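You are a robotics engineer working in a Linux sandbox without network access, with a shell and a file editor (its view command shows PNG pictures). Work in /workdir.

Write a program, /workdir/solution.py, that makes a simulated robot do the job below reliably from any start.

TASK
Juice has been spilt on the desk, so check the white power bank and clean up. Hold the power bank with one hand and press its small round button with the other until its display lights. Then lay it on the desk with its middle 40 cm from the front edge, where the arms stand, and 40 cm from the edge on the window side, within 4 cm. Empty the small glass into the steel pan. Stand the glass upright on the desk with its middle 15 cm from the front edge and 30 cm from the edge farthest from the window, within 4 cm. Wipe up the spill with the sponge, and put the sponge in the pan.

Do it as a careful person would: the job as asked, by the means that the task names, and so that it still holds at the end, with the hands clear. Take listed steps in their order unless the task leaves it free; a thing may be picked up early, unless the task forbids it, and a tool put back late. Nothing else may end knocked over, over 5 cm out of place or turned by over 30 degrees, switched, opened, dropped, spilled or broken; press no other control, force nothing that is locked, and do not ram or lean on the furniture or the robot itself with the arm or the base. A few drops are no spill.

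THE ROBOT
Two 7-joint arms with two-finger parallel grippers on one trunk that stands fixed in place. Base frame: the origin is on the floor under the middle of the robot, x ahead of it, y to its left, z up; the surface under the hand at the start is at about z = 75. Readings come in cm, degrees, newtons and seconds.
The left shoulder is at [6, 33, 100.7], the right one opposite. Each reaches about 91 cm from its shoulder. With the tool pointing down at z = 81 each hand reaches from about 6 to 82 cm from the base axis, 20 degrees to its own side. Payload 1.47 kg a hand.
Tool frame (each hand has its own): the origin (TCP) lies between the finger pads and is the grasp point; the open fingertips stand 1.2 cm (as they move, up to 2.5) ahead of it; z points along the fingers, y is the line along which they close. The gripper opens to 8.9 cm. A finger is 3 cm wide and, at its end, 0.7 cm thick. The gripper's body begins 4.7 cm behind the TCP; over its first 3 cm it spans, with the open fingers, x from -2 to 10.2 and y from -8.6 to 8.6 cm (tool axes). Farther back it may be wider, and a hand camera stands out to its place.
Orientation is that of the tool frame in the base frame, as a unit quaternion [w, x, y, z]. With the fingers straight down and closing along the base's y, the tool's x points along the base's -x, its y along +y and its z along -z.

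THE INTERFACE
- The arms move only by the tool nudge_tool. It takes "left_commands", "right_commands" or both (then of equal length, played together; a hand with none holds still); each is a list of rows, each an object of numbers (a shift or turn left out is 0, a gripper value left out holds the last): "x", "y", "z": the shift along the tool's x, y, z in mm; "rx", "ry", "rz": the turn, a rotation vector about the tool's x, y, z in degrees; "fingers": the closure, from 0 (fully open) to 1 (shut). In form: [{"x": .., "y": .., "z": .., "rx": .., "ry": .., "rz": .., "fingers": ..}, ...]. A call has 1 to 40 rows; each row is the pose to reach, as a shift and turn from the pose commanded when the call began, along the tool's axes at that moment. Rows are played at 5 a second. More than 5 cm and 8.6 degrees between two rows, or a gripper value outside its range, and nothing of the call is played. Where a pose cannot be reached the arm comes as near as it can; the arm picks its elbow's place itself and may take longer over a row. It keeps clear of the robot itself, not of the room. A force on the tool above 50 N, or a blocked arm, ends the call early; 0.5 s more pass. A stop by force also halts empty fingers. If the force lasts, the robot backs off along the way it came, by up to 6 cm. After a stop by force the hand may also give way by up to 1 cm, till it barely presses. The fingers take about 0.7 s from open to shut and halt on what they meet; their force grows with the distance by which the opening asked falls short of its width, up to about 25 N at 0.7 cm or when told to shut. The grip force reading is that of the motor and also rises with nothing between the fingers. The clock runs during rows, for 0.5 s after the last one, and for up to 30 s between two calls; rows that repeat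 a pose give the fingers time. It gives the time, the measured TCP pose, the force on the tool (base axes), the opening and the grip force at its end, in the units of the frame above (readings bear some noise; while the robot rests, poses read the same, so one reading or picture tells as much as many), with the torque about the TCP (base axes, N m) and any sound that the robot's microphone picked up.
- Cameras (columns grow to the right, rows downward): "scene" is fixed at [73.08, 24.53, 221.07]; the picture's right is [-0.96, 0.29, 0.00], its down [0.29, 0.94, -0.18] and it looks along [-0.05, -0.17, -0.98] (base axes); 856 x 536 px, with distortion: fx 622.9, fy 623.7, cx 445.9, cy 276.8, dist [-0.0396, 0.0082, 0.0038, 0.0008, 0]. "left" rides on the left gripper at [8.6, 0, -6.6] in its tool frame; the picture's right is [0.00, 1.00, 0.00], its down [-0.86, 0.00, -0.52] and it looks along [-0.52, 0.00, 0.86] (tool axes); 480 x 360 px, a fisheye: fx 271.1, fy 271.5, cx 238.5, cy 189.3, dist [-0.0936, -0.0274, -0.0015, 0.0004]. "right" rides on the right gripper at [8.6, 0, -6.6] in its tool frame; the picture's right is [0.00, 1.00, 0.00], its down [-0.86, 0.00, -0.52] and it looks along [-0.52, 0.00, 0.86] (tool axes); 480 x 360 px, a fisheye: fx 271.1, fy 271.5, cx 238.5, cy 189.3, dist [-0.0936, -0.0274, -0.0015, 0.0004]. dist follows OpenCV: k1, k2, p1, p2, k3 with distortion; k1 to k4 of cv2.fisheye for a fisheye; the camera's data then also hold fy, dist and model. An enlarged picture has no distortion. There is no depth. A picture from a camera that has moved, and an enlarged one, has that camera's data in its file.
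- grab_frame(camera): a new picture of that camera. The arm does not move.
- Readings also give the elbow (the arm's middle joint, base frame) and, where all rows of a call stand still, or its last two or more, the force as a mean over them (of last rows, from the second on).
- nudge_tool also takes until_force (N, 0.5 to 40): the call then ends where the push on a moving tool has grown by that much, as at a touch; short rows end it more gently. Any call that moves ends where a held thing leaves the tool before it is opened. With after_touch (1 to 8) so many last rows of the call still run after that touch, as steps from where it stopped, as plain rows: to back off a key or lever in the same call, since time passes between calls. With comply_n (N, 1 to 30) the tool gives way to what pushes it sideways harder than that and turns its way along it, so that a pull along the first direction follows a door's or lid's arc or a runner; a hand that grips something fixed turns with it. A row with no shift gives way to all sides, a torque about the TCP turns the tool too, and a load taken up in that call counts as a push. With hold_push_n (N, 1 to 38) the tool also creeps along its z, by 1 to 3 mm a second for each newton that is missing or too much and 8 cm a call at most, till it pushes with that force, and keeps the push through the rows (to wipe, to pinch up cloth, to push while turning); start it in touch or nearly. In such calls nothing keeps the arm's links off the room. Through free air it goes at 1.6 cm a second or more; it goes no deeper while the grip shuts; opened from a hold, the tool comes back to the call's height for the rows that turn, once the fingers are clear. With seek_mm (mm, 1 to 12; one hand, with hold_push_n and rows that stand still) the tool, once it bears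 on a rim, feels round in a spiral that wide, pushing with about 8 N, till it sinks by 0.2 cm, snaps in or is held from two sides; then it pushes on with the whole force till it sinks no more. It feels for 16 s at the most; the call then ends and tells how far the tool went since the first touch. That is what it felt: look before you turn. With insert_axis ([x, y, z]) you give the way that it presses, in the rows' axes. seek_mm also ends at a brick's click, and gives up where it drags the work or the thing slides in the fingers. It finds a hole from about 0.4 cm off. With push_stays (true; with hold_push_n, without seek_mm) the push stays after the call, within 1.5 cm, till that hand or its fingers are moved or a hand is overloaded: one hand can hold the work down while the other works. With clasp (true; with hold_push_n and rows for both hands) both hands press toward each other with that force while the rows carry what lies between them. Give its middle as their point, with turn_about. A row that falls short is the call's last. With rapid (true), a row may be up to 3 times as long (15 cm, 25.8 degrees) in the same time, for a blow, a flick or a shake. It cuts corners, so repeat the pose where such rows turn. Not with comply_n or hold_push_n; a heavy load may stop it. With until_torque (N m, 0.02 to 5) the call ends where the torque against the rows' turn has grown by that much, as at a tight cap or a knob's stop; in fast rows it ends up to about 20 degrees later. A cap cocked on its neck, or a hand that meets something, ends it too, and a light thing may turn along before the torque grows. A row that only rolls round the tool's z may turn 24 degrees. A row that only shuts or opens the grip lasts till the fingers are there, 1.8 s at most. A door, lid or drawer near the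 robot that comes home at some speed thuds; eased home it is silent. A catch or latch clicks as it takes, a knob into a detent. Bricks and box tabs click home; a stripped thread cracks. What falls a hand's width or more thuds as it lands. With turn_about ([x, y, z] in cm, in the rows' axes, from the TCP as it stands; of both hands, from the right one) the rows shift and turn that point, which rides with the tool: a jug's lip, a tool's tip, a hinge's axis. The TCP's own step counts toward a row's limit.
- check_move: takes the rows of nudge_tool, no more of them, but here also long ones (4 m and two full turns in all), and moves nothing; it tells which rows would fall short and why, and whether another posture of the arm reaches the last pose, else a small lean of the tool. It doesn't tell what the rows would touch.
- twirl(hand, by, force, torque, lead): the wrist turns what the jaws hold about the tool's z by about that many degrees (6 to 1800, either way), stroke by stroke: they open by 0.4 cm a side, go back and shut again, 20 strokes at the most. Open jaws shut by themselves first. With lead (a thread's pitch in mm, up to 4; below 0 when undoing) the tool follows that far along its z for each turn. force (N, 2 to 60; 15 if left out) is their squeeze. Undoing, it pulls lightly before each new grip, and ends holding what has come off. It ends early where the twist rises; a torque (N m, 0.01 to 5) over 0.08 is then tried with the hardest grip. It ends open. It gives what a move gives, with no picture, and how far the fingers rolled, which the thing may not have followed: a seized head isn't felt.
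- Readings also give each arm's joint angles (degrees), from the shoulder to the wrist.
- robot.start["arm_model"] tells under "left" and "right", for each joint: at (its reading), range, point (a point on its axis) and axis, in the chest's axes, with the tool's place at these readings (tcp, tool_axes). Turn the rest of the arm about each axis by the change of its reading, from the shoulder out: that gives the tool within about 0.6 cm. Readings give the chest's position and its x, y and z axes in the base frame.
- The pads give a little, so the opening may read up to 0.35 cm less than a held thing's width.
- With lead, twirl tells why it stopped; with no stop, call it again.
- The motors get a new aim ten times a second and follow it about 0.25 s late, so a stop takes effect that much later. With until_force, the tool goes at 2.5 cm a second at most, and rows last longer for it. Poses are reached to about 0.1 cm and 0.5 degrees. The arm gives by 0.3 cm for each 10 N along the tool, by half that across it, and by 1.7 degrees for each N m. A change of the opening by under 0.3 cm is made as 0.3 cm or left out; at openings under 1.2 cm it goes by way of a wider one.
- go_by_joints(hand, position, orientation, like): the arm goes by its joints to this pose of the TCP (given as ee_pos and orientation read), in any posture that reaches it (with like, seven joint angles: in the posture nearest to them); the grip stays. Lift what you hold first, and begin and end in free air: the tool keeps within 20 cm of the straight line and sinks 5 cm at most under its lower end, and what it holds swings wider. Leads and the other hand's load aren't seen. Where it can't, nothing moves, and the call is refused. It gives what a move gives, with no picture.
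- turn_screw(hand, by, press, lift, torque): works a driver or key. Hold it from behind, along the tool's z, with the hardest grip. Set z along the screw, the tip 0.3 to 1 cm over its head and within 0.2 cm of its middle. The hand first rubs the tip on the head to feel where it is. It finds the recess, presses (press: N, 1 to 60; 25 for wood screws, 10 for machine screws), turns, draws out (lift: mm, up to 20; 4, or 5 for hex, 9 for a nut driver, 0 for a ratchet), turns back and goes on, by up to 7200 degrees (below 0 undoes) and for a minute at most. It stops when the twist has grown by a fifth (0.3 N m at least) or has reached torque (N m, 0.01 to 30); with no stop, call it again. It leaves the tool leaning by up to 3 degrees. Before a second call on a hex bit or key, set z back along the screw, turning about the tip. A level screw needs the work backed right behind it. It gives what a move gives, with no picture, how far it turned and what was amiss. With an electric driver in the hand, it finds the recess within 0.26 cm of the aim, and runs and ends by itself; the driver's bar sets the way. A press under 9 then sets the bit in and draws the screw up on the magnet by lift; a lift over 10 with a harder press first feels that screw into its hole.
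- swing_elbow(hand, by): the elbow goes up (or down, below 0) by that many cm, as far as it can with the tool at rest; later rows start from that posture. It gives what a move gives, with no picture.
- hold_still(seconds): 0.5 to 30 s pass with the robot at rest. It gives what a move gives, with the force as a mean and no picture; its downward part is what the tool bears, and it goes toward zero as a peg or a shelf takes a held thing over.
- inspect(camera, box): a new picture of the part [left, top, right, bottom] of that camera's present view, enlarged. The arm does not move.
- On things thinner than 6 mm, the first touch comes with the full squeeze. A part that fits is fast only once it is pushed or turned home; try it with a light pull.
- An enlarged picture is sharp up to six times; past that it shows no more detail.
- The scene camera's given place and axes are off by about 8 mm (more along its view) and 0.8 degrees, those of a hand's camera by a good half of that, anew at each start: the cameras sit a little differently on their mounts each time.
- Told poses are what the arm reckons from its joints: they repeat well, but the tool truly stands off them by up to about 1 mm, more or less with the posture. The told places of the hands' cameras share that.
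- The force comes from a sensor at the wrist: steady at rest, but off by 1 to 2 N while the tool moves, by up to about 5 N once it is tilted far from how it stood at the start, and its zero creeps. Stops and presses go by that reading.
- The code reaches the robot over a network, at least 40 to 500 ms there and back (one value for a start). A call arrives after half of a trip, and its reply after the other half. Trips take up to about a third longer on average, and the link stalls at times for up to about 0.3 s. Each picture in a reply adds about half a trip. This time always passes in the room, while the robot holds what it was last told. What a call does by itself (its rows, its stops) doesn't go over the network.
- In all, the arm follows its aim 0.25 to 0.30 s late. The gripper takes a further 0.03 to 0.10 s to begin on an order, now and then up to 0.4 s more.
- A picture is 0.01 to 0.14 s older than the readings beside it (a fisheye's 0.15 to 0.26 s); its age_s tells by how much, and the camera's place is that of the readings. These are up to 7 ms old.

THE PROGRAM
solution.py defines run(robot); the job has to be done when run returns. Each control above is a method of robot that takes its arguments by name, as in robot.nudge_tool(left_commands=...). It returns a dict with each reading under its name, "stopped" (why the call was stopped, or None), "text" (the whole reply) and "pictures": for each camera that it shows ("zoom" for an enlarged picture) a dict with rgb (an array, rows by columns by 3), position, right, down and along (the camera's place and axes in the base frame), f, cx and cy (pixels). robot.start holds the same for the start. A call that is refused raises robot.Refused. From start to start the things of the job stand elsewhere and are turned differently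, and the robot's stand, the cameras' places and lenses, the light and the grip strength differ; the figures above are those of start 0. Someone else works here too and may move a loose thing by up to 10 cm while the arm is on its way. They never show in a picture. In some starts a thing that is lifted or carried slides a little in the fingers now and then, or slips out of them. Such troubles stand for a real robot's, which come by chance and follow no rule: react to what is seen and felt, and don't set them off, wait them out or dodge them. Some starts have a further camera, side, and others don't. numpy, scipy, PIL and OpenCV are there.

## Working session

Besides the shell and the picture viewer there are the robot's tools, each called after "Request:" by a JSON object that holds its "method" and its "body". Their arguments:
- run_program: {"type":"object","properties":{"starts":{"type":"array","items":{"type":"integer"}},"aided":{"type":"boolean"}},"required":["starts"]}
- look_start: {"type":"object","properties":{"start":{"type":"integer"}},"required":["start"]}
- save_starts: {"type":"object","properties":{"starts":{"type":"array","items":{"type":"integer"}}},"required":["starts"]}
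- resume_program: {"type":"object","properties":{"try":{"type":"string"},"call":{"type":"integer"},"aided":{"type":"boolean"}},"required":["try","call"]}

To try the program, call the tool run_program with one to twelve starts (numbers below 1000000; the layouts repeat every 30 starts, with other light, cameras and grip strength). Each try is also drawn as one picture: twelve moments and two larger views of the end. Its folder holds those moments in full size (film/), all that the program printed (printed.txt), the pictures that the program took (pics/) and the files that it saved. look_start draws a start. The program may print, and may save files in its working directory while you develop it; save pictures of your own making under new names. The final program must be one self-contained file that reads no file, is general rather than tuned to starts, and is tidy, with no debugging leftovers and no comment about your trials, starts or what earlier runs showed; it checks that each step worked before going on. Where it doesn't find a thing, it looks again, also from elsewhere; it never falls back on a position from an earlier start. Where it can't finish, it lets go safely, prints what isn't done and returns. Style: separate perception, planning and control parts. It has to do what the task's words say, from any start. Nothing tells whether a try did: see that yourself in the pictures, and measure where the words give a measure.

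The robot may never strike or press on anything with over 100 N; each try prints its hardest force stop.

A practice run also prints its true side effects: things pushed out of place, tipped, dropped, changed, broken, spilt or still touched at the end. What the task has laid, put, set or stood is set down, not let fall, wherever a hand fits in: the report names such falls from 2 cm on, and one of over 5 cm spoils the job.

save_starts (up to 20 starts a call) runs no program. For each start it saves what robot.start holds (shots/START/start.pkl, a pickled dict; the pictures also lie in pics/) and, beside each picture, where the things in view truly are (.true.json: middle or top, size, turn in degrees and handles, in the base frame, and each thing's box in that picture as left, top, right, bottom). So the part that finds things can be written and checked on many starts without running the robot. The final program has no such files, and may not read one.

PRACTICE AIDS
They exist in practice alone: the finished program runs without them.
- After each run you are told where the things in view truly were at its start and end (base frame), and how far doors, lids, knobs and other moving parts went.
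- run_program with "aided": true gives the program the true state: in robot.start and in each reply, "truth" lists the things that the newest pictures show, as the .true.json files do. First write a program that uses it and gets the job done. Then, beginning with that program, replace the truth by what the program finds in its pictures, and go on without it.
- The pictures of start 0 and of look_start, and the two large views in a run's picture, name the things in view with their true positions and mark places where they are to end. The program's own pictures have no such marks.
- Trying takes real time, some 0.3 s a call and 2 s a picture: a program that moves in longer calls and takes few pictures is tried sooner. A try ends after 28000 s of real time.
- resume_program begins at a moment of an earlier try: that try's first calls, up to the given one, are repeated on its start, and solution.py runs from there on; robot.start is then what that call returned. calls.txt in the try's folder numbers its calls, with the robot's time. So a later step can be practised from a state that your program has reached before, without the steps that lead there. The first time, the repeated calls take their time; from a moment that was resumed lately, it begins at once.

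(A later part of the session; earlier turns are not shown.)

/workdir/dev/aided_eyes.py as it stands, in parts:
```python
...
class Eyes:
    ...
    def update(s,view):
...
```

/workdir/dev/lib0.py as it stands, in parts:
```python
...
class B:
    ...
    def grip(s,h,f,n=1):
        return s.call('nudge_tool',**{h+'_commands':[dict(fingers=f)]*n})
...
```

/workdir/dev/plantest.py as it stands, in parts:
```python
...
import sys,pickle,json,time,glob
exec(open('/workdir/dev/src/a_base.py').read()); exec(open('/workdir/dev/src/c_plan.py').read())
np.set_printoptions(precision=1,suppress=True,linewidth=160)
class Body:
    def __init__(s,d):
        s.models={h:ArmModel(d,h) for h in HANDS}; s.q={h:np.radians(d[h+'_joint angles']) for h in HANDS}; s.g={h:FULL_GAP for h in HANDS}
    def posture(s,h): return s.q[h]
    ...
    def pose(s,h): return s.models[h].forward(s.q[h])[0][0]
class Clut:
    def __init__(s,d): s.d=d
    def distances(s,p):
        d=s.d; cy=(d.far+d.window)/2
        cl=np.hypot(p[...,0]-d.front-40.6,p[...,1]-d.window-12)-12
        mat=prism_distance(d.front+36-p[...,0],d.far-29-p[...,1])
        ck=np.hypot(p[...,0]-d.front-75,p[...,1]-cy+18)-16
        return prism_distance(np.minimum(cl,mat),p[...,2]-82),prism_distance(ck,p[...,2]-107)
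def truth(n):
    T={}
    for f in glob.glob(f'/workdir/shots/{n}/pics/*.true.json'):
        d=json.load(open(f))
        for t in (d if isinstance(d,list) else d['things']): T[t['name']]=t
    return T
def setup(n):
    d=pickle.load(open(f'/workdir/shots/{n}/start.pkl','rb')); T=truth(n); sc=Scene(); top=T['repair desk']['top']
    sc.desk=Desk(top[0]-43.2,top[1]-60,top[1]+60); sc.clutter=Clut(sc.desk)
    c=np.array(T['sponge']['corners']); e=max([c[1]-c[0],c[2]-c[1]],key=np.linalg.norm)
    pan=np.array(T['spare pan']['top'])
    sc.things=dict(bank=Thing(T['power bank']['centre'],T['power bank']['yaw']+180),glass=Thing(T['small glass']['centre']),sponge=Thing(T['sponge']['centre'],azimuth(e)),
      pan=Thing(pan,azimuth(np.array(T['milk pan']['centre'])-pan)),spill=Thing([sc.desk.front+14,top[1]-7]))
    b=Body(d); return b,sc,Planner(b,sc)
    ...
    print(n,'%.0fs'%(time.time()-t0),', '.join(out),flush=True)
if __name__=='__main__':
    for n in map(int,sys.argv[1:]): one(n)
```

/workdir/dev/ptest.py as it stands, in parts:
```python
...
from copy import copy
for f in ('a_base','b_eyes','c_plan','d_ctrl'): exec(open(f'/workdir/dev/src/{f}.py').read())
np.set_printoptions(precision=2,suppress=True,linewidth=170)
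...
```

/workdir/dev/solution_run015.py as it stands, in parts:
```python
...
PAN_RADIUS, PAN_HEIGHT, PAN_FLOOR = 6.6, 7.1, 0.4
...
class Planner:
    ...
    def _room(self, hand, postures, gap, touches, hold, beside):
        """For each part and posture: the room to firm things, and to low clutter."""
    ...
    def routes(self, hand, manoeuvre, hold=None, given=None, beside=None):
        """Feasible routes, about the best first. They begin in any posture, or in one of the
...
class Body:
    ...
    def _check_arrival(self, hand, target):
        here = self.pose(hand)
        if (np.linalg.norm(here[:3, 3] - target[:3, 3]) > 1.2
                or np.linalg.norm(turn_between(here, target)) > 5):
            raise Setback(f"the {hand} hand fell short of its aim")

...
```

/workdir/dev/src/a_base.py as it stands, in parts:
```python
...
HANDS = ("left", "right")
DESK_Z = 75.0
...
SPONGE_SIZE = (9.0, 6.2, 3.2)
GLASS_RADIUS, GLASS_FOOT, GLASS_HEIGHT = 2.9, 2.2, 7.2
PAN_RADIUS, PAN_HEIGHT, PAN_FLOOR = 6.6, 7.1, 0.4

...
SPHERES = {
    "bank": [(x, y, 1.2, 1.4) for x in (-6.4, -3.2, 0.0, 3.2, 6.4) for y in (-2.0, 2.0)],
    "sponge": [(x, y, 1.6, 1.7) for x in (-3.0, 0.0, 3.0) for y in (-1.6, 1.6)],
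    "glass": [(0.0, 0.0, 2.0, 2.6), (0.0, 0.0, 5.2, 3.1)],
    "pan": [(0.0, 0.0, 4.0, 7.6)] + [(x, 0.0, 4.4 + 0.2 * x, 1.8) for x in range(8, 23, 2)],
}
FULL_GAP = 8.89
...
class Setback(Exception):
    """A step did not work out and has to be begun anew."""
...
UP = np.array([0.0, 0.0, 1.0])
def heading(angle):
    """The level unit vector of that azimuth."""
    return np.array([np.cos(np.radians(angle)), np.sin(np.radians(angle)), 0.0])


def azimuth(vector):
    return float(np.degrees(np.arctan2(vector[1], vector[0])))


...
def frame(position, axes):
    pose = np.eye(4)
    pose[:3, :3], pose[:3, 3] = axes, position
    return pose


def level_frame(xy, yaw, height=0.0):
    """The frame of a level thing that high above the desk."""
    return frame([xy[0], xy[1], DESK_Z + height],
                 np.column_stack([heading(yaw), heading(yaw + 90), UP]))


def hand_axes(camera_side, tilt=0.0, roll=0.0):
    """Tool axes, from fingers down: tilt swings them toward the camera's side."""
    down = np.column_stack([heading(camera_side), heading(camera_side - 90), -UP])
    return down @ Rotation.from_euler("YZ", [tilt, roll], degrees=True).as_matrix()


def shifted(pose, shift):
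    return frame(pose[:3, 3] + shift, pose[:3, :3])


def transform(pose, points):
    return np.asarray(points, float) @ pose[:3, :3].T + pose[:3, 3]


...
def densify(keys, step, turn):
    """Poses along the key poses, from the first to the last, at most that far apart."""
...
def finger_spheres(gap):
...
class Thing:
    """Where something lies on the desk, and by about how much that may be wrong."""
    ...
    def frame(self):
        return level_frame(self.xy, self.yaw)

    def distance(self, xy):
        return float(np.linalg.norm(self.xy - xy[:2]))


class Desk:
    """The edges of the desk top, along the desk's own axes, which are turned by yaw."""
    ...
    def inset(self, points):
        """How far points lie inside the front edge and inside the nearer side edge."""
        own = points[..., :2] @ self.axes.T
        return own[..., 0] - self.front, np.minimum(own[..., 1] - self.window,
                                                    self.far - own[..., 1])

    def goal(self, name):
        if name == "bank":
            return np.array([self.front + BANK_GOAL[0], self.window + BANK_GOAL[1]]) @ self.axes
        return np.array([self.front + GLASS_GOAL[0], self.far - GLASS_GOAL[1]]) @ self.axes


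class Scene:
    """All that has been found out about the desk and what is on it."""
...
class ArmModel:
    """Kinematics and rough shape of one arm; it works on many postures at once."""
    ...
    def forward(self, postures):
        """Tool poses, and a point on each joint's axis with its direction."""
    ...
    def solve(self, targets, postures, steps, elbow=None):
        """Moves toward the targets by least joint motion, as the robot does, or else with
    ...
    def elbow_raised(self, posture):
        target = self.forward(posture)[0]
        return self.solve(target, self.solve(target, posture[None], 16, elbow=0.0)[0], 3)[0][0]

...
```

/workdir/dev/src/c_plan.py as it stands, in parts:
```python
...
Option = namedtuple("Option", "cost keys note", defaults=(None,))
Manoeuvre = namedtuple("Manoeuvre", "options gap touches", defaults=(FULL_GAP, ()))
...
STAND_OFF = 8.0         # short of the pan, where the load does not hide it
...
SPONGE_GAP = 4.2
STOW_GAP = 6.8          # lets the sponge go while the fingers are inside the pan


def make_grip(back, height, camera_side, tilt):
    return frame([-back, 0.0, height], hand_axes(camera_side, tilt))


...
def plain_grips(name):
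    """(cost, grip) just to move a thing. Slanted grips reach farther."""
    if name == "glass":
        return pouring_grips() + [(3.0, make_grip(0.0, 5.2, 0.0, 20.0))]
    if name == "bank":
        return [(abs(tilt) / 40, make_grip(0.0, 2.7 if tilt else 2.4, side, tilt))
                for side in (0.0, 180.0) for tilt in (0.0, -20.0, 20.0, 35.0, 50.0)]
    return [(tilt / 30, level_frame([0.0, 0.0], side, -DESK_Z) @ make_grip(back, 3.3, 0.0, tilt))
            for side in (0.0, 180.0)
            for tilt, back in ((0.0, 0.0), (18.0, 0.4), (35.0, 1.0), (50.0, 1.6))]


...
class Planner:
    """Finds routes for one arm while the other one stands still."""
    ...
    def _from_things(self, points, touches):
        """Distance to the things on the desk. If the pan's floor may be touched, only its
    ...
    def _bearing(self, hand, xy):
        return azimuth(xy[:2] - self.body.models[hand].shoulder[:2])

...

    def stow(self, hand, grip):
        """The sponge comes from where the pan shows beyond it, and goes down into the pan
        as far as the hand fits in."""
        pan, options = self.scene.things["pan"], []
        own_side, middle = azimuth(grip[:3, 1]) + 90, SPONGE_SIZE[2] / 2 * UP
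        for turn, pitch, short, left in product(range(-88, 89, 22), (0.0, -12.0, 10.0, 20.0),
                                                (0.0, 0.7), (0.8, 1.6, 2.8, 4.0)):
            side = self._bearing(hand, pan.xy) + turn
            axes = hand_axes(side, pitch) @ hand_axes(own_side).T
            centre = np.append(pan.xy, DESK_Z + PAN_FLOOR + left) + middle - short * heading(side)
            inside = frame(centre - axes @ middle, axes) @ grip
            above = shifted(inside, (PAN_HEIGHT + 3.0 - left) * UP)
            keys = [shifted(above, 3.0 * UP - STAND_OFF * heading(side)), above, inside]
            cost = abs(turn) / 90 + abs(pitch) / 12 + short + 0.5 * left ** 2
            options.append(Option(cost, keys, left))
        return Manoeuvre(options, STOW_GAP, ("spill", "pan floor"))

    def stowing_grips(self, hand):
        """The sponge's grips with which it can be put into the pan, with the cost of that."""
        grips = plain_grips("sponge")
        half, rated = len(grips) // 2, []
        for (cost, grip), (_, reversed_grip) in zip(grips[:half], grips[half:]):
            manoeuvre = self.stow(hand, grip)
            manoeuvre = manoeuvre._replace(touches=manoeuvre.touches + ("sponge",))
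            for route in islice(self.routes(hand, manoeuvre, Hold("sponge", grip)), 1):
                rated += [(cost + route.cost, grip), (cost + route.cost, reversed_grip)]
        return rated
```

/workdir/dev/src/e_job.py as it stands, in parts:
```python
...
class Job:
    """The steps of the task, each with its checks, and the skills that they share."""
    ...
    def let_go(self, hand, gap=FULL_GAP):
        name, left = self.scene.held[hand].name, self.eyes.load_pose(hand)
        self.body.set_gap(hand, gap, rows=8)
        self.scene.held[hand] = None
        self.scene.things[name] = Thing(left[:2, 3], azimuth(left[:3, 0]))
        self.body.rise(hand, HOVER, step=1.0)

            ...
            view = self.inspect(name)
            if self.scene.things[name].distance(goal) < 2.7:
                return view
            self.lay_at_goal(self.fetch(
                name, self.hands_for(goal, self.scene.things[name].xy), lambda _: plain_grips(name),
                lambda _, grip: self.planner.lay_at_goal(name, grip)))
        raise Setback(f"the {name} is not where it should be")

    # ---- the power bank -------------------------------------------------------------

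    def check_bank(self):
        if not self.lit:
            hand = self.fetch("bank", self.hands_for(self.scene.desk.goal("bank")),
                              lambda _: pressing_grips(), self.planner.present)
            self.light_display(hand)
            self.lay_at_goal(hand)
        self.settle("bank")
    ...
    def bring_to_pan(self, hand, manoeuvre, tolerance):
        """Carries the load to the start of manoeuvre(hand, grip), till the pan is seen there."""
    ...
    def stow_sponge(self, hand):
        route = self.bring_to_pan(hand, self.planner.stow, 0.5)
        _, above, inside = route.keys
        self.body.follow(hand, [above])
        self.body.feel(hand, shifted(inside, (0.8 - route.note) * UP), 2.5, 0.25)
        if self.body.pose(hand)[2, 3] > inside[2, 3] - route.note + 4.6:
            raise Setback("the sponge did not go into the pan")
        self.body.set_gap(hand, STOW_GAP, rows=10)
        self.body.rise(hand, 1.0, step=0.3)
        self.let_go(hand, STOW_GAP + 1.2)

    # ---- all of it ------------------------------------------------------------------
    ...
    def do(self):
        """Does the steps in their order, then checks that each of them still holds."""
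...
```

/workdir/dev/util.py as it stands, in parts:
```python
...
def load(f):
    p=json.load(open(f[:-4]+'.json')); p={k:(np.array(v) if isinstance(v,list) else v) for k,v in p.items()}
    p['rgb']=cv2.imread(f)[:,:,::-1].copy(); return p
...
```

```bash
cd /workdir/dev; python3 - <<'P'
import re
def sub(f,a,b):
    s=open(f).read(); assert s.count(a)==1,(f,a,s.count(a)); open(f,'w').write(s.replace(a,b))
sub('src/a_base.py','6.6, 7.1, 0.4','6.6, 7.1, 0.5')
sub('src/c_plan.py','''STOW_GAP = 6.8          # lets the sponge go while the fingers are inside the pan
''','''STOW_GAP = 6.6          # just lets the sponge go, while the fingers are inside the pan
RIM_ROOM = 0.82         # between the opened fingers and the pan, which a touch would tip
''')
sub('src/c_plan.py','''    return [(tilt / 30, level_frame([0.0, 0.0], side, -DESK_Z) @ make_grip(back, 3.3, 0.0, tilt))
            for side in (0.0, 180.0)
            for tilt, back in ((0.0, 0.0), (18.0, 0.4), (35.0, 1.0), (50.0, 1.6))]
''','''    return [(tilt / 30, level_frame([0.0, 0.0], side, -DESK_Z) @ make_grip(back, up, 0.0, tilt))
            for side in (0.0, 180.0)
            for tilt, back, up in ((0.0, 0.0, 3.3), (18.0, 0.1, 3.5), (30.0, 0.1, 3.7),
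                                   (42.0, 0.1, 3.8), (52.0, 0.7, 3.9))]
''')
s=open('src/c_plan.py').read()
i,j=s.index('    def stow(self, hand, grip):'),s.index('    def stowing_grips')
s=s[:i]+'''    def _least_rise(self, pose):
        """How far above this pose in the pan the fingers can open without touching it."""
        fingers, rises = np.array(finger_spheres(STOW_GAP)), np.arange(0.4, 4.3, 0.1)
        centres = transform(pose, fingers[:, :3]) + rises[:, None, None] * UP
        room = self._from_things(centres, ("sponge", "spill", "pan floor")) - fingers[:, 3]
        return min(rises[room.min(1) > RIM_ROOM], default=None)

    def stow(self, hand, grip):
        """The sponge comes from where the pan shows beyond it, and goes down into the pan
        as far as the hand fits in."""
        pan, options = self.scene.things["pan"], []
        own_side, middle = azimuth(grip[:3, 1]) + 90, SPONGE_SIZE[2] / 2 * UP
        for turn, pitch, short in product(range(-88, 89, 22), (0.0, -10.0, -4.0, 4.0, 10.0, 20.0),
                                          (0.0, 0.4, 0.8)):
            side = self._bearing(hand, pan.xy) + turn
            axes = hand_axes(side, pitch) @ hand_axes(own_side).T
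            centre = np.append(pan.xy, DESK_Z + PAN_FLOOR) + middle - short * heading(side)
            bottom = frame(centre - axes @ middle, axes) @ grip
            rise = self._least_rise(bottom)
            if rise:
                above = shifted(bottom, (PAN_HEIGHT + 2.5) * UP)
                keys = [shifted(above, 3.5 * UP - STAND_OFF * heading(side)), above,
                        shifted(bottom, rise * UP)]
                cost = abs(turn) / 90 + abs(pitch) / 12 + short + rise ** 2
                options.append(Option(cost, keys, rise))
        return Manoeuvre(options, STOW_GAP, ("spill", "pan floor"))

'''+s[j:]
open('src/c_plan.py','w').write(s)
sub('src/e_job.py','''        self.body.feel(hand, shifted(inside, (0.8 - route.note) * UP), 2.5, 0.25)
        if self.body.pose(hand)[2, 3] > inside[2, 3] - route.note + 4.6:
            raise Setback("the sponge did not go into the pan")
        self.body.set_gap(hand, STOW_GAP, rows=10)
        self.body.rise(hand, 1.0, step=0.3)
        self.let_go(hand, STOW_GAP + 1.2)
''','''        self.body.feel(hand, inside, 2.5, 0.25)
        if self.body.pose(hand)[2, 3] > inside[2, 3] + 1.0:
            raise Setback("the sponge did not go into the pan")
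        self.body.set_gap(hand, STOW_GAP, rows=10)
        self.body.rise(hand, 1.6, step=0.3)
        self.let_go(hand, STOW_GAP + 1.2)
''')
sub('src/e_job.py','''        route = self.bring_to_pan(hand, self.planner.stow, 0.5)
        _, above, inside = route.keys
''','''        _, above, inside = self.bring_to_pan(hand, self.planner.stow, 0.2).keys
''')
P
cat > dry.py <<'P'
"""kinematic dry run of the whole job with perfect perception"""
import sys,pickle,json,time,glob,warnings; warnings.simplefilter('ignore')
for f in ('a_base','b_eyes','c_plan','d_ctrl','e_job'): exec(open(f'/workdir/dev/src/{f}.py').read())
src=open('/workdir/dev/plantest.py').read(); exec(src[src.index('class Clut'):src.index('def setup')])
np.set_printoptions(precision=1,suppress=True,linewidth=200)
class FBody(Body):
    def __init__(s,d,log):
        s.models={h:ArmModel(d,h) for h in HANDS}; s.q={h:np.radians(d[h+'_joint angles']) for h in HANDS}; s.g={h:FULL_GAP for h in HANDS}; s.log=log; s.press=0
    def posture(s,h): return s.q[h]
    def gap(s,h): return s.g[h]
    def pose(s,h): return s.models[h].forward(s.q[h])[0][0]
    def grip_force(s,h): return 10
    def upward_force(s,h): return s.press
    def can_follow(s,h,keys): return True
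    def follow(s,h,keys,step=2.5,turn=6.0):
        for p in densify([s.pose(h)]+list(keys),2.5,6)[1:]: s.q[h]=s.models[h].solve(p[None],s.q[h][None],4)[0][0]
        s.press=0; s._check_arrival(h,keys[-1])
    def feel(s,h,target,force,step):
        hold=s.scene.held[h]; hit=False
        if hold:
            z=(target@np.linalg.inv(hold.grip))[2,3]
            if z<DESK_Z: target=shifted(target,(DESK_Z-z)*UP); hit=True
        s.follow(h,[target]); s.press=7*hit; return hit
    def set_gap(s,h,gap,rows=1):
        s.g[h]=gap
        if gap==0:
            p=s.pose(h)[:3,3]
            for n,w in (('bank',6.6),('glass',5.5)):
                if p[2]<81 and s.scene.things[n].distance(p)<4: s.g[h]=w
        hold=s.scene.held[h]
        if hold and gap==STOW_GAP:
            L=s.pose(h)@np.linalg.inv(hold.grip); tl=lambda R: np.degrees(np.arccos(-R[2,2]))
            s.log.append('stow %s d%.1f grip%.0f hand%.0f fall %.1f'%(h[0],s.scene.things['pan'].distance(s.models[h].shoulder),tl(hold.grip),tl(s.pose(h)),transform(L,[0,0,1.6])[2]-77.1))
    def go(s,h,posture,target=None): s.q[h]=np.array(posture)
    def raise_elbow(s,h): s.q[h]=s.models[h].elbow_raised(s.q[h]); s.log.append('swing')
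    def wait(s,t): pass
    def picture(s,c): return None
class FEyes(Eyes):
    def view(s,h,p): return None
    def sees(s,v,n): return True
    def survey(s,v): s.scene.desk,s.scene.clutter,s.scene.things=s.world; return True
    def refine_hold(s,v,h): return True
    def display_is_lit(s,v,h): return True
    def glass_is_empty(s,v): return s.job.poured
    def sponge_is_in_pan(s,v): return s.scene.things['sponge'].distance(s.scene.things['pan'].xy)<2
    def is_clean(s,v): return True
def layout(n):
    d=pickle.load(open(f'/workdir/shots/{n%30}/start.pkl','rb'))
    if n<30:
        T=truth(n); top=T['repair desk']['top']; desk=Desk(top[0]-43.2,top[1]-60,top[1]+60)
        c=np.array(T['sponge']['corners']); e=max([c[1]-c[0],c[2]-c[1]],key=np.linalg.norm); pan=np.array(T['spare pan']['top'])
        return d,desk,dict(bank=Thing(T['power bank']['centre'],T['power bank']['yaw']+180),glass=Thing(T['small glass']['centre']),sponge=Thing(T['sponge']['centre'],azimuth(e)),
          pan=Thing(pan,azimuth(np.array(T['milk pan']['centre'])-pan)),spill=Thing([desk.front+14,top[1]-7]))
    r=np.random.default_rng(n); f=r.choice([24,29,34,34,39]); cy=r.choice([-15,-10,-5,-5,0,0,5]); desk=Desk(f,cy-60,cy+60); cl=Clut(desk)
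    box=dict(pan=(24,57,-1,21),bank=(6,38,-47,-1),sponge=(5,32,-8,30),glass=(5,40,14,56))
    while True:
        th={'spill':Thing([f+14,cy-7])}
        for k,(a,b,c,e) in box.items(): th[k]=Thing([f+r.uniform(a,b),cy+r.uniform(c,e)],r.uniform(-180,180))
        sc=Scene(); sc.things=th; P=Planner(None,sc); ok=th['pan'].distance(np.array([6,33]))<89.2
        for k in box:
            S=np.array(SPHERES[k]); c=transform(th[k].frame,S[:,:3]); c[:,2]=75.2
            ok&=(P._from_things(c,(k,))-S[:,3]).min()>2.5 and (cl.distances(c)[0]-S[:,3]).min()>1 and (cl.distances(c)[1]-S[:,3]).min()>1 and desk.inset(c)[0].min()>0
        S=np.array(SPHERES['pan']); c=transform(th['pan'].frame,S[:,:3])
        for k,w in (('glass',5),('bank',9)): ok&=(np.linalg.norm(c[:,:2]-desk.goal(k),axis=1)-S[:,3]).min()>w
        ok&=th['sponge'].distance(desk.goal('glass'))>9
        if ok: return d,desk,th
def one(n):
    d,desk,things=layout(n); log=[]; job=Job.__new__(Job); start={k:(t.xy.round(0),round(t.yaw)) for k,t in things.items()}
    Body0,Eyes0=Body,Eyes; globals().update(Body=lambda r:FBody(d,log),Eyes=FEyes,print=lambda t:log.append(t.upper() if 'is done' not in t else 'ok'))
    try:
        job.__init__(None); job.body.scene=job.scene; job.eyes.job=job; job.eyes.world=(desk,Clut(desk),things)
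        l0=job.lay_ready; job.lay_ready=lambda h,g:(log.append('shift-'+job.scene.held[h].name),l0(h,g))
        t0=time.process_time(); job.do()
    finally: globals().update(Body=Body0,Eyes=Eyes0); del globals()['print']
    bad=any(l.isupper() for l in log)
    print(n,'%.0fs'%(time.process_time()-t0),'; '.join(log),*([desk.front,desk.window+60,start] if bad else []),flush=True)
if __name__=='__main__':
    for n in map(int,sys.argv[1:]): one(n)
P
ls ../shots | wc -l; export OMP_NUM_THREADS=1 OPENBLAS_NUM_THREADS=1; (timeout 550 python3 dry.py $(seq 0 2 29) > /tmp/d0.txt 2>&1 &  timeout 550 python3 dry.py $(seq 1 2 29) > /tmp/d1.txt 2>&1; wait); cat /tmp/d0.txt /tmp/d1.txt | sort -n
```

```text
30
0 5s stow l d61.8 grip0 hand0 fall 0.4; ok
1 8s stow l d71.1 grip0 hand4 fall 0.4; ok
2 8s stow l d64.9 grip0 hand0 fall 0.4; ok
3 7s stow l d87.7 grip52 hand48 fall 2.0; ok
4 5s stow l d85.9 grip42 hand42 fall 1.3; ok
5 5s stow l d83.0 grip30 hand34 fall 0.6; ok
6 5s stow l d80.6 grip30 hand26 fall 0.4; ok
7 6s stow l d77.9 grip18 hand18 fall 0.4; ok
8 5s stow l d59.2 grip0 handnan fall 0.4; ok
9 6s stow l d75.9 grip18 hand14 fall 0.4; ok
10 5s stow l d73.4 grip18 hand14 fall 0.4; ok
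11 7s stow r d66.7 grip0 hand0 fall 0.4; ok
12 5s swing; stow r d78.0 grip18 hand18 fall 0.4; ok
13 5s stow l d58.2 grip0 hand0 fall 0.4; ok
14 8s swing; SETBACK: FOUND NO WAY TO REACH THE PAN.; stow l d76.8 grip18 hand18 fall 0.4; ok 29.0 0.0 {'bank': (array([ 42., -47.]), 12), 'glass': (array([69., 19.]), 0), 'sponge': (array([35., 18.]), 125), 'pan': (array([77.,  3.]), -1), 'spill': (array([43., -7.]), 0)}
15 7s stow l d82.3 grip30 hand34 fall 1.4; ok
16 5s shift-bank; stow l d77.0 grip18 hand18 fall 0.4; ok
17 7s swing; stow l d86.1 grip52 hand48 fall 1.6; ok
18 5s stow l d79.4 grip30 hand26 fall 0.4; ok
19 5s stow l d70.2 grip0 hand4 fall 0.4; ok
20 6s stow l d58.2 grip0 hand0 fall 0.4; ok
21 8s swing; swing; stow l d89.0 grip52 hand48 fall 2.0; ok
22 5s stow l d65.0 grip0 hand0 fall 0.4; ok
23 6s stow l d81.5 grip30 hand30 fall 0.4; ok
24 5s stow l d79.6 grip30 hand26 fall 0.4; ok
25 5s stow l d75.1 grip18 hand18 fall 0.4; ok
26 5s stow l d80.8 grip30 hand30 fall 0.4; ok
27 6s shift-bank; stow l d85.1 grip30 hand34 fall 1.4; ok
28 6s stow l d72.5 grip30 hand20 fall 0.4; ok
29 5s stow l d80.0 grip30 hand26 fall 0.4; ok
```

```bash
cd /workdir/dev; cat > /tmp/t_d1.py <<'P'
import sys; n=int(sys.argv[1]); __name__='x'
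exec(open('/workdir/dev/dry.py').read())
b0=Job.bring_to_pan
def b1(self,hand,man,tol):
    if man==self.planner.stow:
        P=self.planner; hold=self.scene.held[hand]; M=man(hand,hold.grip); sys.stdout.write('q now %s\n'%np.degrees(self.body.posture(hand)).round())
        for r in islice(P.routes(hand,M,hold),14):
            o=[o for o in M.options if o.keys is r.keys][0]; z=r.keys[-1][:3,2]
            firm,soft=P._room(hand,r.end[None],M.gap,M.touches,hold,None)
            sys.stdout.write('cost %.1f own %.1f rise %.1f tilt %.0f az %.0f start %s end %s %s\n'%(r.cost,o.cost,r.note,np.degrees(np.arccos(-z[2])),azimuth(r.keys[-1][:3,0])-P._bearing(hand,self.scene.things['pan'].xy),np.degrees(r.start).round(),np.degrees(r.end).round(),np.array([v[0] for v in firm.values()])))
    return b0(self,hand,man,tol)
Job.bring_to_pan=b1
one(n)
P
for n in 3 21 14 15; do python3 /tmp/t_d1.py $n | cut -c1-220; done
```

```text
q now [ 44.   8.  -4. 109.   1.  55.  -0.]
cost 7.1 own 2.9 rise 1.6 tilt 48 az -0 start [17. 44. -0. 84.  0.  4. -0.] end [17. 80. -0. 37.  0. 15. -0.] [18.4 12.5 12.9  1.9  0.9 13.7]
cost 7.1 own 2.9 rise 1.6 tilt 48 az -0 start [17. 44. -0. 84.  0.  4. -0.] end [17. 80. -0. 37.  0. 15. -0.] [18.4 12.5 12.9  1.9  0.9 13.7]
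cost 7.3 own 3.6 rise 1.9 tilt 52 az -0 start [17. 44. -0. 88.  0. -3. -0.] end [17. 77. -0. 45.  0.  6. -0.] [19.2 11.7 11.5  1.7  0.8 13.7]
cost 7.3 own 3.6 rise 1.9 tilt 52 az -0 start [17. 44. -0. 88.  0. -3. -0.] end [17. 77. -0. 45.  0.  6. -0.] [19.2 11.7 11.5  1.7  0.8 13.7]
cost 7.4 own 4.0 rise 1.8 tilt 48 az -0 start [17. 43. -0. 86.  0.  4. -0.] end [17. 77. -0. 42.  0. 13. -0.] [19.2 12.9 13.1  2.1  0.9 14.1]
cost 7.4 own 4.0 rise 1.8 tilt 48 az -0 start [17. 43. -0. 86.  0.  4. -0.] end [17. 77. -0. 42.  0. 13. -0.] [19.2 12.9 13.1  2.1  0.9 14.1]
cost 8.0 own 4.8 rise 2.1 tilt 52 az -0 start [17. 43. -0. 89.  0. -4. -0.] end [17. 75. -0. 48.  0.  5. -0.] [19.2 12.  11.7  1.9  0.8 14. ]
cost 8.0 own 4.8 rise 2.1 tilt 52 az -0 start [17. 43. -0. 89.  0. -4. -0.] end [17. 75. -0. 48.  0.  5. -0.] [19.2 12.  11.7  1.9  0.8 14. ]
cost 8.0 own 5.1 rise 2.0 tilt 48 az -0 start [17. 42. -0. 87.  0.  3. -0.] end [17. 75. -0. 46.  0. 11. -0.] [19.2 13.2 13.3  2.3  0.9 14.4]
cost 8.0 own 5.1 rise 2.0 tilt 48 az -0 start [17. 42. -0. 87.  0.  3. -0.] end [17. 75. -0. 46.  0. 11. -0.] [19.2 13.2 13.3  2.3  0.9 14.4]
cost 8.8 own 6.1 rise 2.3 tilt 52 az -0 start [17. 42. -0. 90.  1. -4. -0.] end [17. 73. -0. 52.  0.  3. -0.] [19.2 12.3 11.9  2.2  0.9 14.4]
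cost 8.8 own 6.1 rise 2.3 tilt 52 az -0 start [17. 42. -0. 90.  1. -4. -0.] end [17. 73. -0. 52.  0.  3. -0.] [19.2 12.3 11.9  2.2  0.9 14.4]
cost 9.0 own 5.6 rise 2.3 tilt 56 az -0 start [ 17.  44.   0.  90.   1. -10.  -1.] end [17. 76. -0. 49.  1. -1. -1.] [19.2 10.9 10.1  1.7  0.9 13.7]
cost 9.0 own 5.6 rise 2.3 tilt 56 az -0 start [ 17.  44.   0.  90.   2. -10.  -2.] end [18. 76. -0. 49.  2. -1. -2.] [19.2 10.9 10.1  1.7  0.9 13.7]
3 7s stow l d87.7 grip52 hand48 fall 2.0; ok
q now [ 44.  13.  22. 107. -29.  58.  88.]
cost 13.9 own 5.1 rise 2.0 tilt 48 az -0 start [17. 44.  0. 83. -0.  5. -0.] end [17. 83.  0. 30. -0. 18. -0.] [14.4 12.2  4.5  0.6  0.9 14.2]
cost 13.9 own 5.1 rise 2.0 tilt 48 az -0 start [17. 44.  0. 83. -0.  5. -0.] end [17. 83.  0. 30. -0. 18. -0.] [14.4 12.2  4.5  0.6  0.9 14.2]
cost 21.7 own 16.2 rise 3.9 tilt 56 az -22 start [-18.  57.  44.  80.  -1.   6. -44.] end [  4.  85.  39.  32.  -2.  19. -46.] [12.6 10.4  9.1  1.9  0.9 14. ]
cost 23.0 own 19.0 rise 4.2 tilt 56 az -22 start [-18.  56.  44.  81.   3.   6. -47.] end [  2.  82.  37.  38.   1.  16. -48.] [14.1 11.   9.6  2.3  0.9 14.4]
cost 24.2 own 18.7 rise 4.2 tilt 62 az -22 start [-15.  56.  46.  79.  39.   2. -82.] end [  7.  82.  31.  35.  32.  14. -71.] [13.7 10.1  8.2  1.5  0.9 13.6]
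21 8s swing; swing; stow l d89.0 grip52 hand48 fall 2.0; ok
q now [  34.   10.   -3.  107. -162.  -49.  129.]
cost 2.3 own 0.2 rise 0.4 tilt 18 az 0 start [23. 32. -0. 86.  0. 44. -0.] end [23. 61. -0. 58.  0. 43. -0.] [19.2 24.  16.3  3.1  1.  13. ]
cost 2.3 own 0.2 rise 0.4 tilt 18 az 0 start [23. 32. -0. 86.  0. 44. -0.] end [23. 61. -0. 58.  0. 43. -0.] [19.2 24.  16.3  3.1  1.  13. ]
cost 2.5 own 0.4 rise 0.4 tilt 18 az 22 start [ 28.  35.  -0.  81. -11.  48.  33.] end [25. 63. -0. 54. -9. 47. 29.] [19.2 24.9 16.4  3.1  1.  13.2]
cost 2.6 own 0.4 rise 0.4 tilt 18 az -22 start [ 19.  35.  -0.  81.  11.  48. -33.] end [ 21.  63.   0.  54.   9.  47. -29.] [19.2 23.4 16.4  3.1  1.  12.1]
cost 3.0 own 0.6 rise 0.4 tilt 18 az 0 start [23. 31. -0. 87.  0. 43. -0.] end [23. 60. -0. 60.  0. 42. -0.] [19.2 24.  16.4  3.   0.9 13. ]
cost 3.0 own 0.6 rise 0.4 tilt 18 az 0 start [23. 31. -0. 87.  0. 43. -0.] end [23. 60. -0. 60.  0. 42. -0.] [19.2 24.  16.4  3.   0.9 13. ]
cost 3.1 own 0.5 rise 0.4 tilt 22 az 0 start [23. 30. -0. 92.  0. 36. -0.] end [23. 57. -0. 66.  0. 34. -0.] [19.2 23.2 16.   2.7  0.9 13. ]
cost 3.1 own 0.5 rise 0.4 tilt 22 az 0 start [23. 30. -0. 92.  0. 36. -0.] end [23. 57. -0. 66.  0. 34. -0.] [19.2 23.2 16.   2.7  0.9 13. ]
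cost 3.2 own 0.8 rise 0.4 tilt 18 az 22 start [ 28.  34.  -0.  82. -11.  48.  33.] end [ 25.  61.  -0.  57. -10.  46.  30.] [19.2 25.2 16.5  3.   0.9 13.2]
cost 3.2 own 0.7 rise 0.4 tilt 22 az 22 start [ 28.  33.  -0.  87. -15.  42.  36.] end [ 25.  59.  -0.  63. -13.  39.  33.] [19.2 24.7 16.1  2.7  0.9 13.2]
cost 3.3 own 0.8 rise 0.4 tilt 18 az -22 start [ 18.  34.  -0.  82.  11.  48. -33.] end [ 21.  61.   0.  57.  10.  46. -30.] [19.2 23.3 16.5  3.   0.9 12.3]
cost 3.4 own 0.7 rise 0.4 tilt 22 az -22 start [ 18.  33.  -0.  87.  15.  42. -36.] end [ 21.  59.   0.  63.  13.  39. -33.] [19.2 22.5 16.1  2.7  0.9 12.1]
cost 3.6 own 1.0 rise 0.4 tilt 22 az 44 start [ 32.  42.  -0.  70. -21.  57.  63.] end [ 27.  65.  -1.  50. -20.  51.  59.] [19.2 24.6 16.4  2.7  0.9 12.2]
cost 3.7 own 0.9 rise 0.4 tilt 14 az 0 start [23. 34. -0. 81.  0. 51. -0.] end [23. 65. -0. 50.  0. 52. -0.] [19.2 24.7 16.7  3.3  1.  13. ]
q now [ 34.  -0.  -1. 147.  34.  24. -77.]
cost 1.9 own 0.2 rise 0.4 tilt 18 az 0 start [23. 32. -0. 86.  0. 44. -0.] end [23. 61. -0. 58.  0. 43. -0.] [19.2 24.  16.3  3.1  1.  13. ]
cost 1.9 own 0.2 rise 0.4 tilt 18 az 0 start [23. 32. -0. 86.  0. 44. -0.] end [23. 61. -0. 58.  0. 43. -0.] [19.2 24.  16.3  3.1  1.  13. ]
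cost 2.1 own 0.4 rise 0.4 tilt 18 az -22 start [ 19.  35.  -0.  81.  11.  48. -33.] end [ 21.  63.   0.  54.   9.  47. -29.] [19.2 23.4 16.4  3.1  1.  12.1]
cost 2.3 own 0.4 rise 0.4 tilt 18 az 22 start [ 28.  35.  -0.  81. -11.  48.  33.] end [25. 63. -0. 54. -9. 47. 29.] [19.2 24.9 16.4  3.1  1.  13.2]
cost 2.6 own 0.6 rise 0.4 tilt 18 az 0 start [23. 31. -0. 87.  0. 43. -0.] end [23. 60. -0. 60.  0. 42. -0.] [19.2 24.  16.4  3.   0.9 13. ]
cost 2.6 own 0.6 rise 0.4 tilt 18 az 0 start [23. 31. -0. 87.  0. 43. -0.] end [23. 60. -0. 60.  0. 42. -0.] [19.2 24.  16.4  3.   0.9 13. ]
cost 2.7 own 0.5 rise 0.4 tilt 22 az 0 start [23. 30. -0. 92.  0. 36. -0.] end [23. 57. -0. 66.  0. 34. -0.] [19.2 23.2 16.   2.7  0.9 13. ]
cost 2.7 own 0.5 rise 0.4 tilt 22 az 0 start [23. 30. -0. 92.  0. 36. -0.] end [23. 57. -0. 66.  0. 34. -0.] [19.2 23.2 16.   2.7  0.9 13. ]
cost 2.8 own 0.8 rise 0.4 tilt 18 az -22 start [ 18.  34.  -0.  82.  11.  48. -33.] end [ 21.  61.   0.  57.  10.  46. -30.] [19.2 23.3 16.5  3.   0.9 12.3]
cost 2.9 own 0.7 rise 0.4 tilt 22 az -22 start [ 18.  33.  -0.  87.  15.  42. -36.] end [ 21.  59.   0.  63.  13.  39. -33.] [19.2 22.5 16.1  2.7  0.9 12.1]
cost 3.0 own 0.8 rise 0.4 tilt 18 az 22 start [ 28.  34.  -0.  82. -11.  48.  33.] end [ 25.  61.  -0.  57. -10.  46.  30.] [19.2 25.2 16.5  3.   0.9 13.2]
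cost 3.1 own 0.7 rise 0.4 tilt 22 az 22 start [ 28.  33.  -0.  87. -15.  42.  36.] end [ 25.  59.  -0.  63. -13.  39.  33.] [19.2 24.7 16.1  2.7  0.9 13.2]
cost 3.3 own 1.0 rise 0.4 tilt 22 az -44 start [ 14.  42.  -0.  70.  21.  57. -63.] end [ 19.  65.   1.  50.  20.  51. -59.] [19.2 22.3 16.4  2.7  0.9 11.6]
cost 3.4 own 0.9 rise 0.4 tilt 14 az 0 start [23. 34. -0. 81.  0. 51. -0.] end [23. 65. -0. 50.  0. 52. -0.] [19.2 24.7 16.7  3.3  1.  13. ]
14 8s swing; SETBACK: FOUND NO WAY TO REACH THE PAN.; stow l d76.8 grip18 hand18 fall 0.4; ok 29.0 0.0 {'bank': (array([ 42., -47.]), 12), 'glass': (array([69., 19.]), 0), 'sponge': (array([35., 18.]), 125), 'pan': (arra
q now [-84.   9. 133. 125.  -8.  54.   6.]
cost 6.1 own 3.3 rise 1.4 tilt 34 az 22 start [ -8.  49.  50.  80. -71.  50.  66.] end [  3.  73.  43.  51. -75.  46.  57.] [15.3 19.7 15.8  2.6  0.8 10.8]
cost 6.5 own 3.6 rise 1.6 tilt 30 az 22 start [ 25.  39.   0.  79. -22.  37.  42.] end [ 22.  68.   0.  47. -20.  39.  37.] [19.2 23.1 16.2  3.2  0.9 10.8]
cost 6.7 own 4.2 rise 1.8 tilt 34 az 22 start [ 24.  38.   0.  82. -29.  32.  48.] end [ 22.  66.   0.  53. -26.  32.  42.] [19.2 22.9 16.1  3.1  0.9 10.6]
cost 6.8 own 3.6 rise 1.9 tilt 30 az -0 start [20. 37.  0. 84.  0. 29. -0.] end [20. 68.  0. 49.  0. 34. -0.] [19.2 21.8 14.2  2.5  0.8 10. ]
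cost 6.8 own 3.6 rise 1.9 tilt 30 az -0 start [20. 37.  0. 84.  0. 29. -0.] end [20. 68.  0. 49.  0. 34. -0.] [19.2 21.8 14.2  2.5  0.8 10. ]
cost 7.0 own 4.0 rise 1.6 tilt 40 az 22 start [ 24.  36.   0.  87. -42.  25.  60.] end [ 21.  63.  -0.  60. -39.  24.  55.] [19.2 21.1 15.5  2.3  0.8 10.6]
cost 7.1 own 4.6 rise 2.0 tilt 34 az 22 start [ 24.  39.   0.  81. -28.  32.  47.] end [ 21.  67.   1.  50. -25.  34.  41.] [19.2 22.9 16.   3.4  0.9 10.3]
cost 7.2 own 3.9 rise 1.8 tilt 30 az 22 start [ 25.  40.   0.  78. -22.  37.  42.] end [ 22.  70.   0.  44. -19.  40.  36.] [19.  22.8 16.2  3.5  0.9 10.6]
cost 7.4 own 1.1 rise 0.7 tilt 30 az -22 start [ 15.  40.   0.  78.  22.  37. -42.] end [ 17.  71.  -0.  43.  19.  40. -36.] [18.3 20.2 12.1  0.9  0.8 10.7]
cost 7.4 own 4.7 rise 1.9 tilt 40 az 22 start [ 24.  37.   0.  86. -41.  26.  59.] end [ 21.  64.   0.  59. -38.  25.  54.] [19.2 21.3 15.8  2.6  0.8 10.3]
cost 7.5 own 2.3 rise 1.1 tilt 30 az -22 start [ 14.  39.   0.  79.  22.  37. -42.] end [ 17.  69.  -0.  47.  20.  38. -37.] [19.2 20.5 12.7  1.1  0.8 11.1]
cost 7.5 own 4.8 rise 2.1 tilt 30 az -0 start [20. 36.  0. 85.  0. 28. -0.] end [20. 66.  0. 52.  0. 32. -0.] [19.2 22.  14.6  2.6  0.9 10.4]
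cost 7.5 own 4.8 rise 2.1 tilt 30 az -0 start [20. 36.  0. 85.  0. 28. -0.] end [20. 66.  0. 52.  0. 32. -0.] [19.2 22.  14.6  2.6  0.9 10.4]
cost 7.6 own 0.4 rise 0.4 tilt 30 az -22 start [ 15.  41.   0.  77.  22.  38. -41.] end [ 17.  73.  -0.  39.  19.  41. -36.] [17.  19.9 11.7  0.8  0.8 10.3]
15 6s stow l d82.3 grip30 hand34 fall 1.4; ok
```

```bash
cd /workdir/dev; cat > sub.py <<'P'
def sub(f,a,b):
    f='/workdir/dev/src/'+f+'.py'; s=open(f).read(); assert s.count(a)==1,(f,a,s.count(a)); open(f,'w').write(s.replace(a,b))
P
python3 - <<'P'
from sub import sub
sub('a_base','''    "pan": [(0.0, 0.0, 0.0, PAN_RADIUS + 0.3, PAN_HEIGHT), (10.0, 2.0, 0.0, 1.3, 8.2),
            (17.0, 4.0, 0.0, 1.4, 9.8)],''','''    "pan": [(0.0, 0.0, 0.0, PAN_RADIUS + 0.3, PAN_HEIGHT), (8.5, 0.5, 0.0, 1.1, 7.4),
            (12.0, 1.5, 0.0, 1.3, 8.4), (18.0, 3.0, 0.0, 1.4, 9.8)],''')
sub('c_plan','''short + rise ** 2
''','''short + rise ** 3
''')
P
export OMP_NUM_THREADS=1 OPENBLAS_NUM_THREADS=1; python3 /tmp/t_d1.py 21 | cut -c1-200; python3 dry.py 3 4 5 15 17 27 ; (timeout 500 python3 dry.py $(seq 100 2 199) > /tmp/d0.txt 2>&1 &  timeout 500 python3 dry.py $(seq 101 2 199) > /tmp/d1.txt 2>&1; wait); cat /tmp/d0.txt /tmp/d1.txt | sort -n | sed 's/array//g' | cut -c1-420
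```

```text
q now [ 44.  13.  22. 107. -29.  58.  88.]
cost 16.7 own 9.1 rise 2.0 tilt 48 az -0 start [17. 44.  0. 83. -0.  5. -0.] end [17. 83.  0. 30. -0. 18. -0.] [14.4 12.2  4.5  1.   0.9 14.2]
cost 16.7 own 9.1 rise 2.0 tilt 48 az -0 start [17. 44.  0. 83. -0.  5. -0.] end [17. 83.  0. 30. -0. 18. -0.] [14.4 12.2  4.5  1.   0.9 14.2]
cost 17.6 own 9.7 rise 2.1 tilt 52 az -0 start [17. 45.  0. 85. -0. -2. -0.] end [17. 82.  0. 35. -0. 11. -0.] [14.9 11.3  3.4  0.7  0.8 13.9]
cost 17.6 own 9.7 rise 2.1 tilt 52 az -0 start [17. 45.  0. 85. -0. -2. -0.] end [17. 82.  0. 35. -0. 11. -0.] [14.9 11.3  3.4  0.7  0.8 13.9]
cost 20.0 own 13.0 rise 2.3 tilt 52 az -0 start [17. 44.  0. 86. -0. -2. -0.] end [17. 79.  0. 41. -0.  8. -0.] [16.3 11.7  3.8  0.6  0.9 14.2]
cost 20.0 own 13.0 rise 2.3 tilt 52 az -0 start [17. 44.  0. 86. -0. -2. -0.] end [17. 79.  0. 41. -0.  8. -0.] [16.3 11.7  3.8  0.6  0.9 14.2]
cost 38.9 own 34.1 rise 3.2 tilt 56 az -22 start [-18.  56.  44.  81.   3.   6. -47.] end [  3.  84.  38.  37.   1.  16. -48.] [13.4 10.2  8.9  1.9  0.8 14.4]
cost 49.6 own 44.0 rise 3.5 tilt 62 az -22 start [-15.  56.  46.  79.  39.   2. -82.] end [  7.  84.  31.  34.  31.  14. -71.] [13.1  9.5  7.8  1.6  0.8 13.6]
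cost 52.8 own 48.1 rise 3.6 tilt 62 az -22 start [-16.  55.  45.  80.  43.   2. -86.] end [  6.  81.  31.  38.  35.  12. -74.] [14.2 10.   8.2  1.7  0.9 14. ]
cost 60.8 own 56.7 rise 3.8 tilt 62 az -22 start [-16.  55.  45.  80.  46.   2. -89.] end [  5.  79.  31.  42.  38.  11. -77.] [15.2 10.5  8.6  1.8  0.9 14.4]
21 8s swing; swing; stow l d89.0 grip52 hand48 fall 2.0; ok
3 7s stow l d87.7 grip52 hand48 fall 1.6; ok
4 5s stow l d85.9 grip42 hand42 fall 1.3; ok
5 5s stow l d83.0 grip30 hand34 fall 0.6; ok
15 4s stow l d82.3 grip30 hand34 fall 1.0; ok
17 4s stow l d86.1 grip52 hand48 fall 1.6; ok
27 5s shift-bank; stow l d85.1 grip42 hand38 fall 1.3; ok
100 6s stow l d76.8 grip18 hand18 fall 0.4; ok
101 5s stow l d69.0 grip18 hand14 fall 0.4; ok
102 6s stow l d82.0 grip30 hand30 fall 1.3; ok
103 5s stow l d69.7 grip0 hand0 fall 0.4; ok
104 4s stow l d84.4 grip42 hand38 fall 0.7; ok
105 4s stow l d85.8 grip42 hand42 fall 1.3; ok
106 5s stow l d69.8 grip0 hand4 fall 0.4; ok
107 5s stow l d76.0 grip18 hand18 fall 0.4; ok
108 9s stow l d47.6 grip0 hand0 fall 0.4; ok
109 4s stow l d80.4 grip30 hand26 fall 0.4; ok
110 6s stow l d71.6 grip0 hand4 fall 0.4; ok
111 5s stow l d81.3 grip30 hand30 fall 0.4; ok
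112 7s swing; stow r d61.9 grip0 handnan fall 0.4; ok
113 4s stow l d83.3 grip30 hand34 fall 0.6; ok
114 5s swing; stow l d75.6 grip18 hand18 fall 0.4; ok
115 5s stow l d68.8 grip0 hand0 fall 0.4; ok
116 9s stow l d79.3 grip30 hand26 fall 0.4; ok
117 7s stow l d73.6 grip18 hand18 fall 0.4; ok
118 5s stow l d81.2 grip30 hand30 fall 0.4; ok
119 5s shift-bank; stow l d77.2 grip18 hand18 fall 0.4; ok
120 6s stow l d70.0 grip0 hand4 fall 0.4; ok
121 8s stow l d59.8 grip0 hand0 fall 0.4; ok
122 5s stow l d63.5 grip0 handnan fall 0.4; ok
123 5s stow l d76.9 grip18 hand18 fall 0.4; ok
124 8s shift-bank; stow l d88.7 grip52 hand62 fall 2.8; ok
125 8s stow l d74.8 grip18 hand18 fall 0.4; ok
126 8s stow r d58.1 grip0 handnan fall 0.4; ok
127 5s stow l d81.8 grip30 hand30 fall 0.4; ok
128 5s stow l d72.4 grip0 hand10 fall 0.4; ok
129 5s stow l d83.2 grip30 hand30 fall 1.1; ok
130 5s stow l d63.4 grip0 hand0 fall 0.4; ok
131 5s stow l d76.4 grip18 hand18 fall 0.4; ok
132 4s stow r d81.9 grip30 hand30 fall 0.7; ok
133 4s stow l d79.5 grip30 hand26 fall 0.4; ok
134 5s stow l d64.0 grip52 hand42 fall 1.0; ok
135 5s stow l d79.1 grip18 hand22 fall 0.4; ok
136 5s shift-bank; stow l d80.2 grip30 hand26 fall 0.4; ok
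137 5s stow l d72.6 grip18 hand14 fall 0.4; ok
138 7s stow l d84.2 grip42 hand38 fall 1.3; ok
139 6s swing; stow l d85.9 grip42 hand42 fall 1.3; ok
140 5s stow l d82.8 grip30 hand34 fall 0.6; ok
141 5s stow l d76.7 grip18 hand18 fall 0.4; ok
142 6s shift-bank; stow r d55.2 grip0 hand0 fall 0.4; ok
143 8s SETBACK: FOUND NO WAY TO PUT THE BANK DOWN.; stow l d65.6 grip18 hand14 fall 0.4; ok 39 -5 {'spill': (([ 53., -12.]), 0), 'pan': (([63.,  1.]), -76), 'bank': (([ 60., -39.]), -107), 'sponge': (([64., 17.]), -10), 'glass': (([66., 47.]), -94)}
144 5s stow l d62.1 grip0 hand0 fall 0.4; ok
145 5s stow r d79.8 grip30 hand26 fall 0.4; ok
146 6s SETBACK: FOUND NO WAY TO PUT THE BANK DOWN.; stow l d73.9 grip18 hand18 fall 0.4; ok 39 0 {'spill': (([53., -7.]), 0), 'pan': (([78., 17.]), -53), 'bank': (([ 65., -19.]), -60), 'sponge': (([65.,  9.]), -13), 'glass': (([45., 52.]), 54)}
147 5s stow l d69.4 grip0 hand0 fall 0.4; ok
148 8s swing; stow l d50.2 grip0 hand0 fall 0.4; ok
149 5s stow r d64.4 grip0 hand0 fall 0.4; ok
150 5s stow r d72.2 grip18 hand18 fall 0.4; ok
151 6s stow l d83.5 grip42 hand38 fall 0.7; ok
152 5s stow r d78.3 grip18 hand22 fall 0.4; ok
153 7s stow l d73.6 grip18 hand18 fall 0.4; ok
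154 4s stow l d77.2 grip18 hand18 fall 0.4; ok
155 6s stow l d80.9 grip30 hand26 fall 0.4; ok
156 5s stow l d67.6 grip18 hand18 fall 0.4; ok
157 6s stow l d74.2 grip18 hand18 fall 0.4; ok
158 5s stow l d64.8 grip0 hand0 fall 0.4; ok
159 6s SETBACK: FOUND NO WAY TO PUT THE BANK DOWN.; stow l d74.6 grip18 hand18 fall 0.4; ok 39 0 {'spill': (([53., -7.]), 0), 'pan': (([79., 20.]), -14), 'bank': (([ 54., -28.]), -65), 'sponge': (([63., 12.]), -161), 'glass': (([46., 50.]), 138)}
160 5s stow l d68.9 grip0 hand0 fall 0.4; ok
161 8s shift-bank; swing; swing; stow l d89.1 grip52 hand52 fall 2.6; ok
162 5s stow r d67.4 grip0 hand0 fall 0.4; ok
163 4s stow l d84.3 grip42 hand38 fall 0.7; ok
164 4s stow l d83.6 grip30 hand34 fall 1.1; ok
165 5s stow r d74.2 grip18 hand18 fall 0.4; ok
166 5s stow l d65.3 grip0 handnan fall 0.4; ok
167 7s stow r d62.2 grip0 hand0 fall 0.4; ok
168 5s stow l d73.7 grip18 hand18 fall 0.4; ok
169 5s stow l d80.2 grip30 hand26 fall 0.4; ok
170 6s stow l d67.8 grip0 hand0 fall 0.4; ok
171 4s stow r d75.7 grip18 hand18 fall 0.4; ok
172 4s stow l d78.3 grip18 hand22 fall 0.4; ok
173 5s stow r d83.0 grip30 hand30 fall 1.1; ok
174 5s stow l d75.0 grip18 hand18 fall 0.4; ok
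175 7s stow l d71.0 grip18 hand14 fall 0.4; ok
176 8s stow l d55.7 grip30 hand20 fall 0.4; ok
177 5s stow l d65.3 grip0 hand0 fall 0.4; ok
178 5s swing; stow l d86.7 grip42 hand46 fall 1.4; ok
179 7s stow l d67.3 grip0 hand0 fall 0.4; ok
180 5s stow l d71.7 grip0 hand4 fall 0.4; ok
181 4s stow l d75.4 grip18 hand18 fall 0.4; ok
182 4s stow l d82.9 grip30 hand34 fall 0.6; ok
183 5s swing; stow l d78.1 grip18 hand18 fall 0.4; ok
184 4s stow r d61.0 grip0 handnan fall 0.4; ok
185 4s stow l d84.3 grip42 hand38 fall 0.7; ok
186 5s stow l d64.7 grip0 handnan fall 0.4; ok
187 4s stow r d84.3 grip30 hand40 fall 1.3; ok
188 5s stow l d67.8 grip18 hand18 fall 0.4; ok
189 4s stow l d75.5 grip18 hand18 fall 0.4; ok
190 4s stow l d81.8 grip30 hand30 fall 0.4; ok
191 6s shift-bank; swing; stow l d77.7 grip18 hand18 fall 0.4; ok
192 4s stow l d76.3 grip18 hand18 fall 0.4; ok
193 5s stow l d78.8 grip18 hand22 fall 0.4; ok
194 4s stow l d77.3 grip18 hand18 fall 0.4; ok
195 12s stow r d52.8 grip0 hand0 fall 0.4; ok
196 4s stow l d69.6 grip0 hand0 fall 0.4; ok
197 4s shift-bank; stow l d82.8 grip30 hand34 fall 0.8; ok
198 4s stow l d82.9 grip30 hand34 fall 1.2; ok
199 4s stow l d78.2 grip18 hand22 fall 0.4; ok
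```

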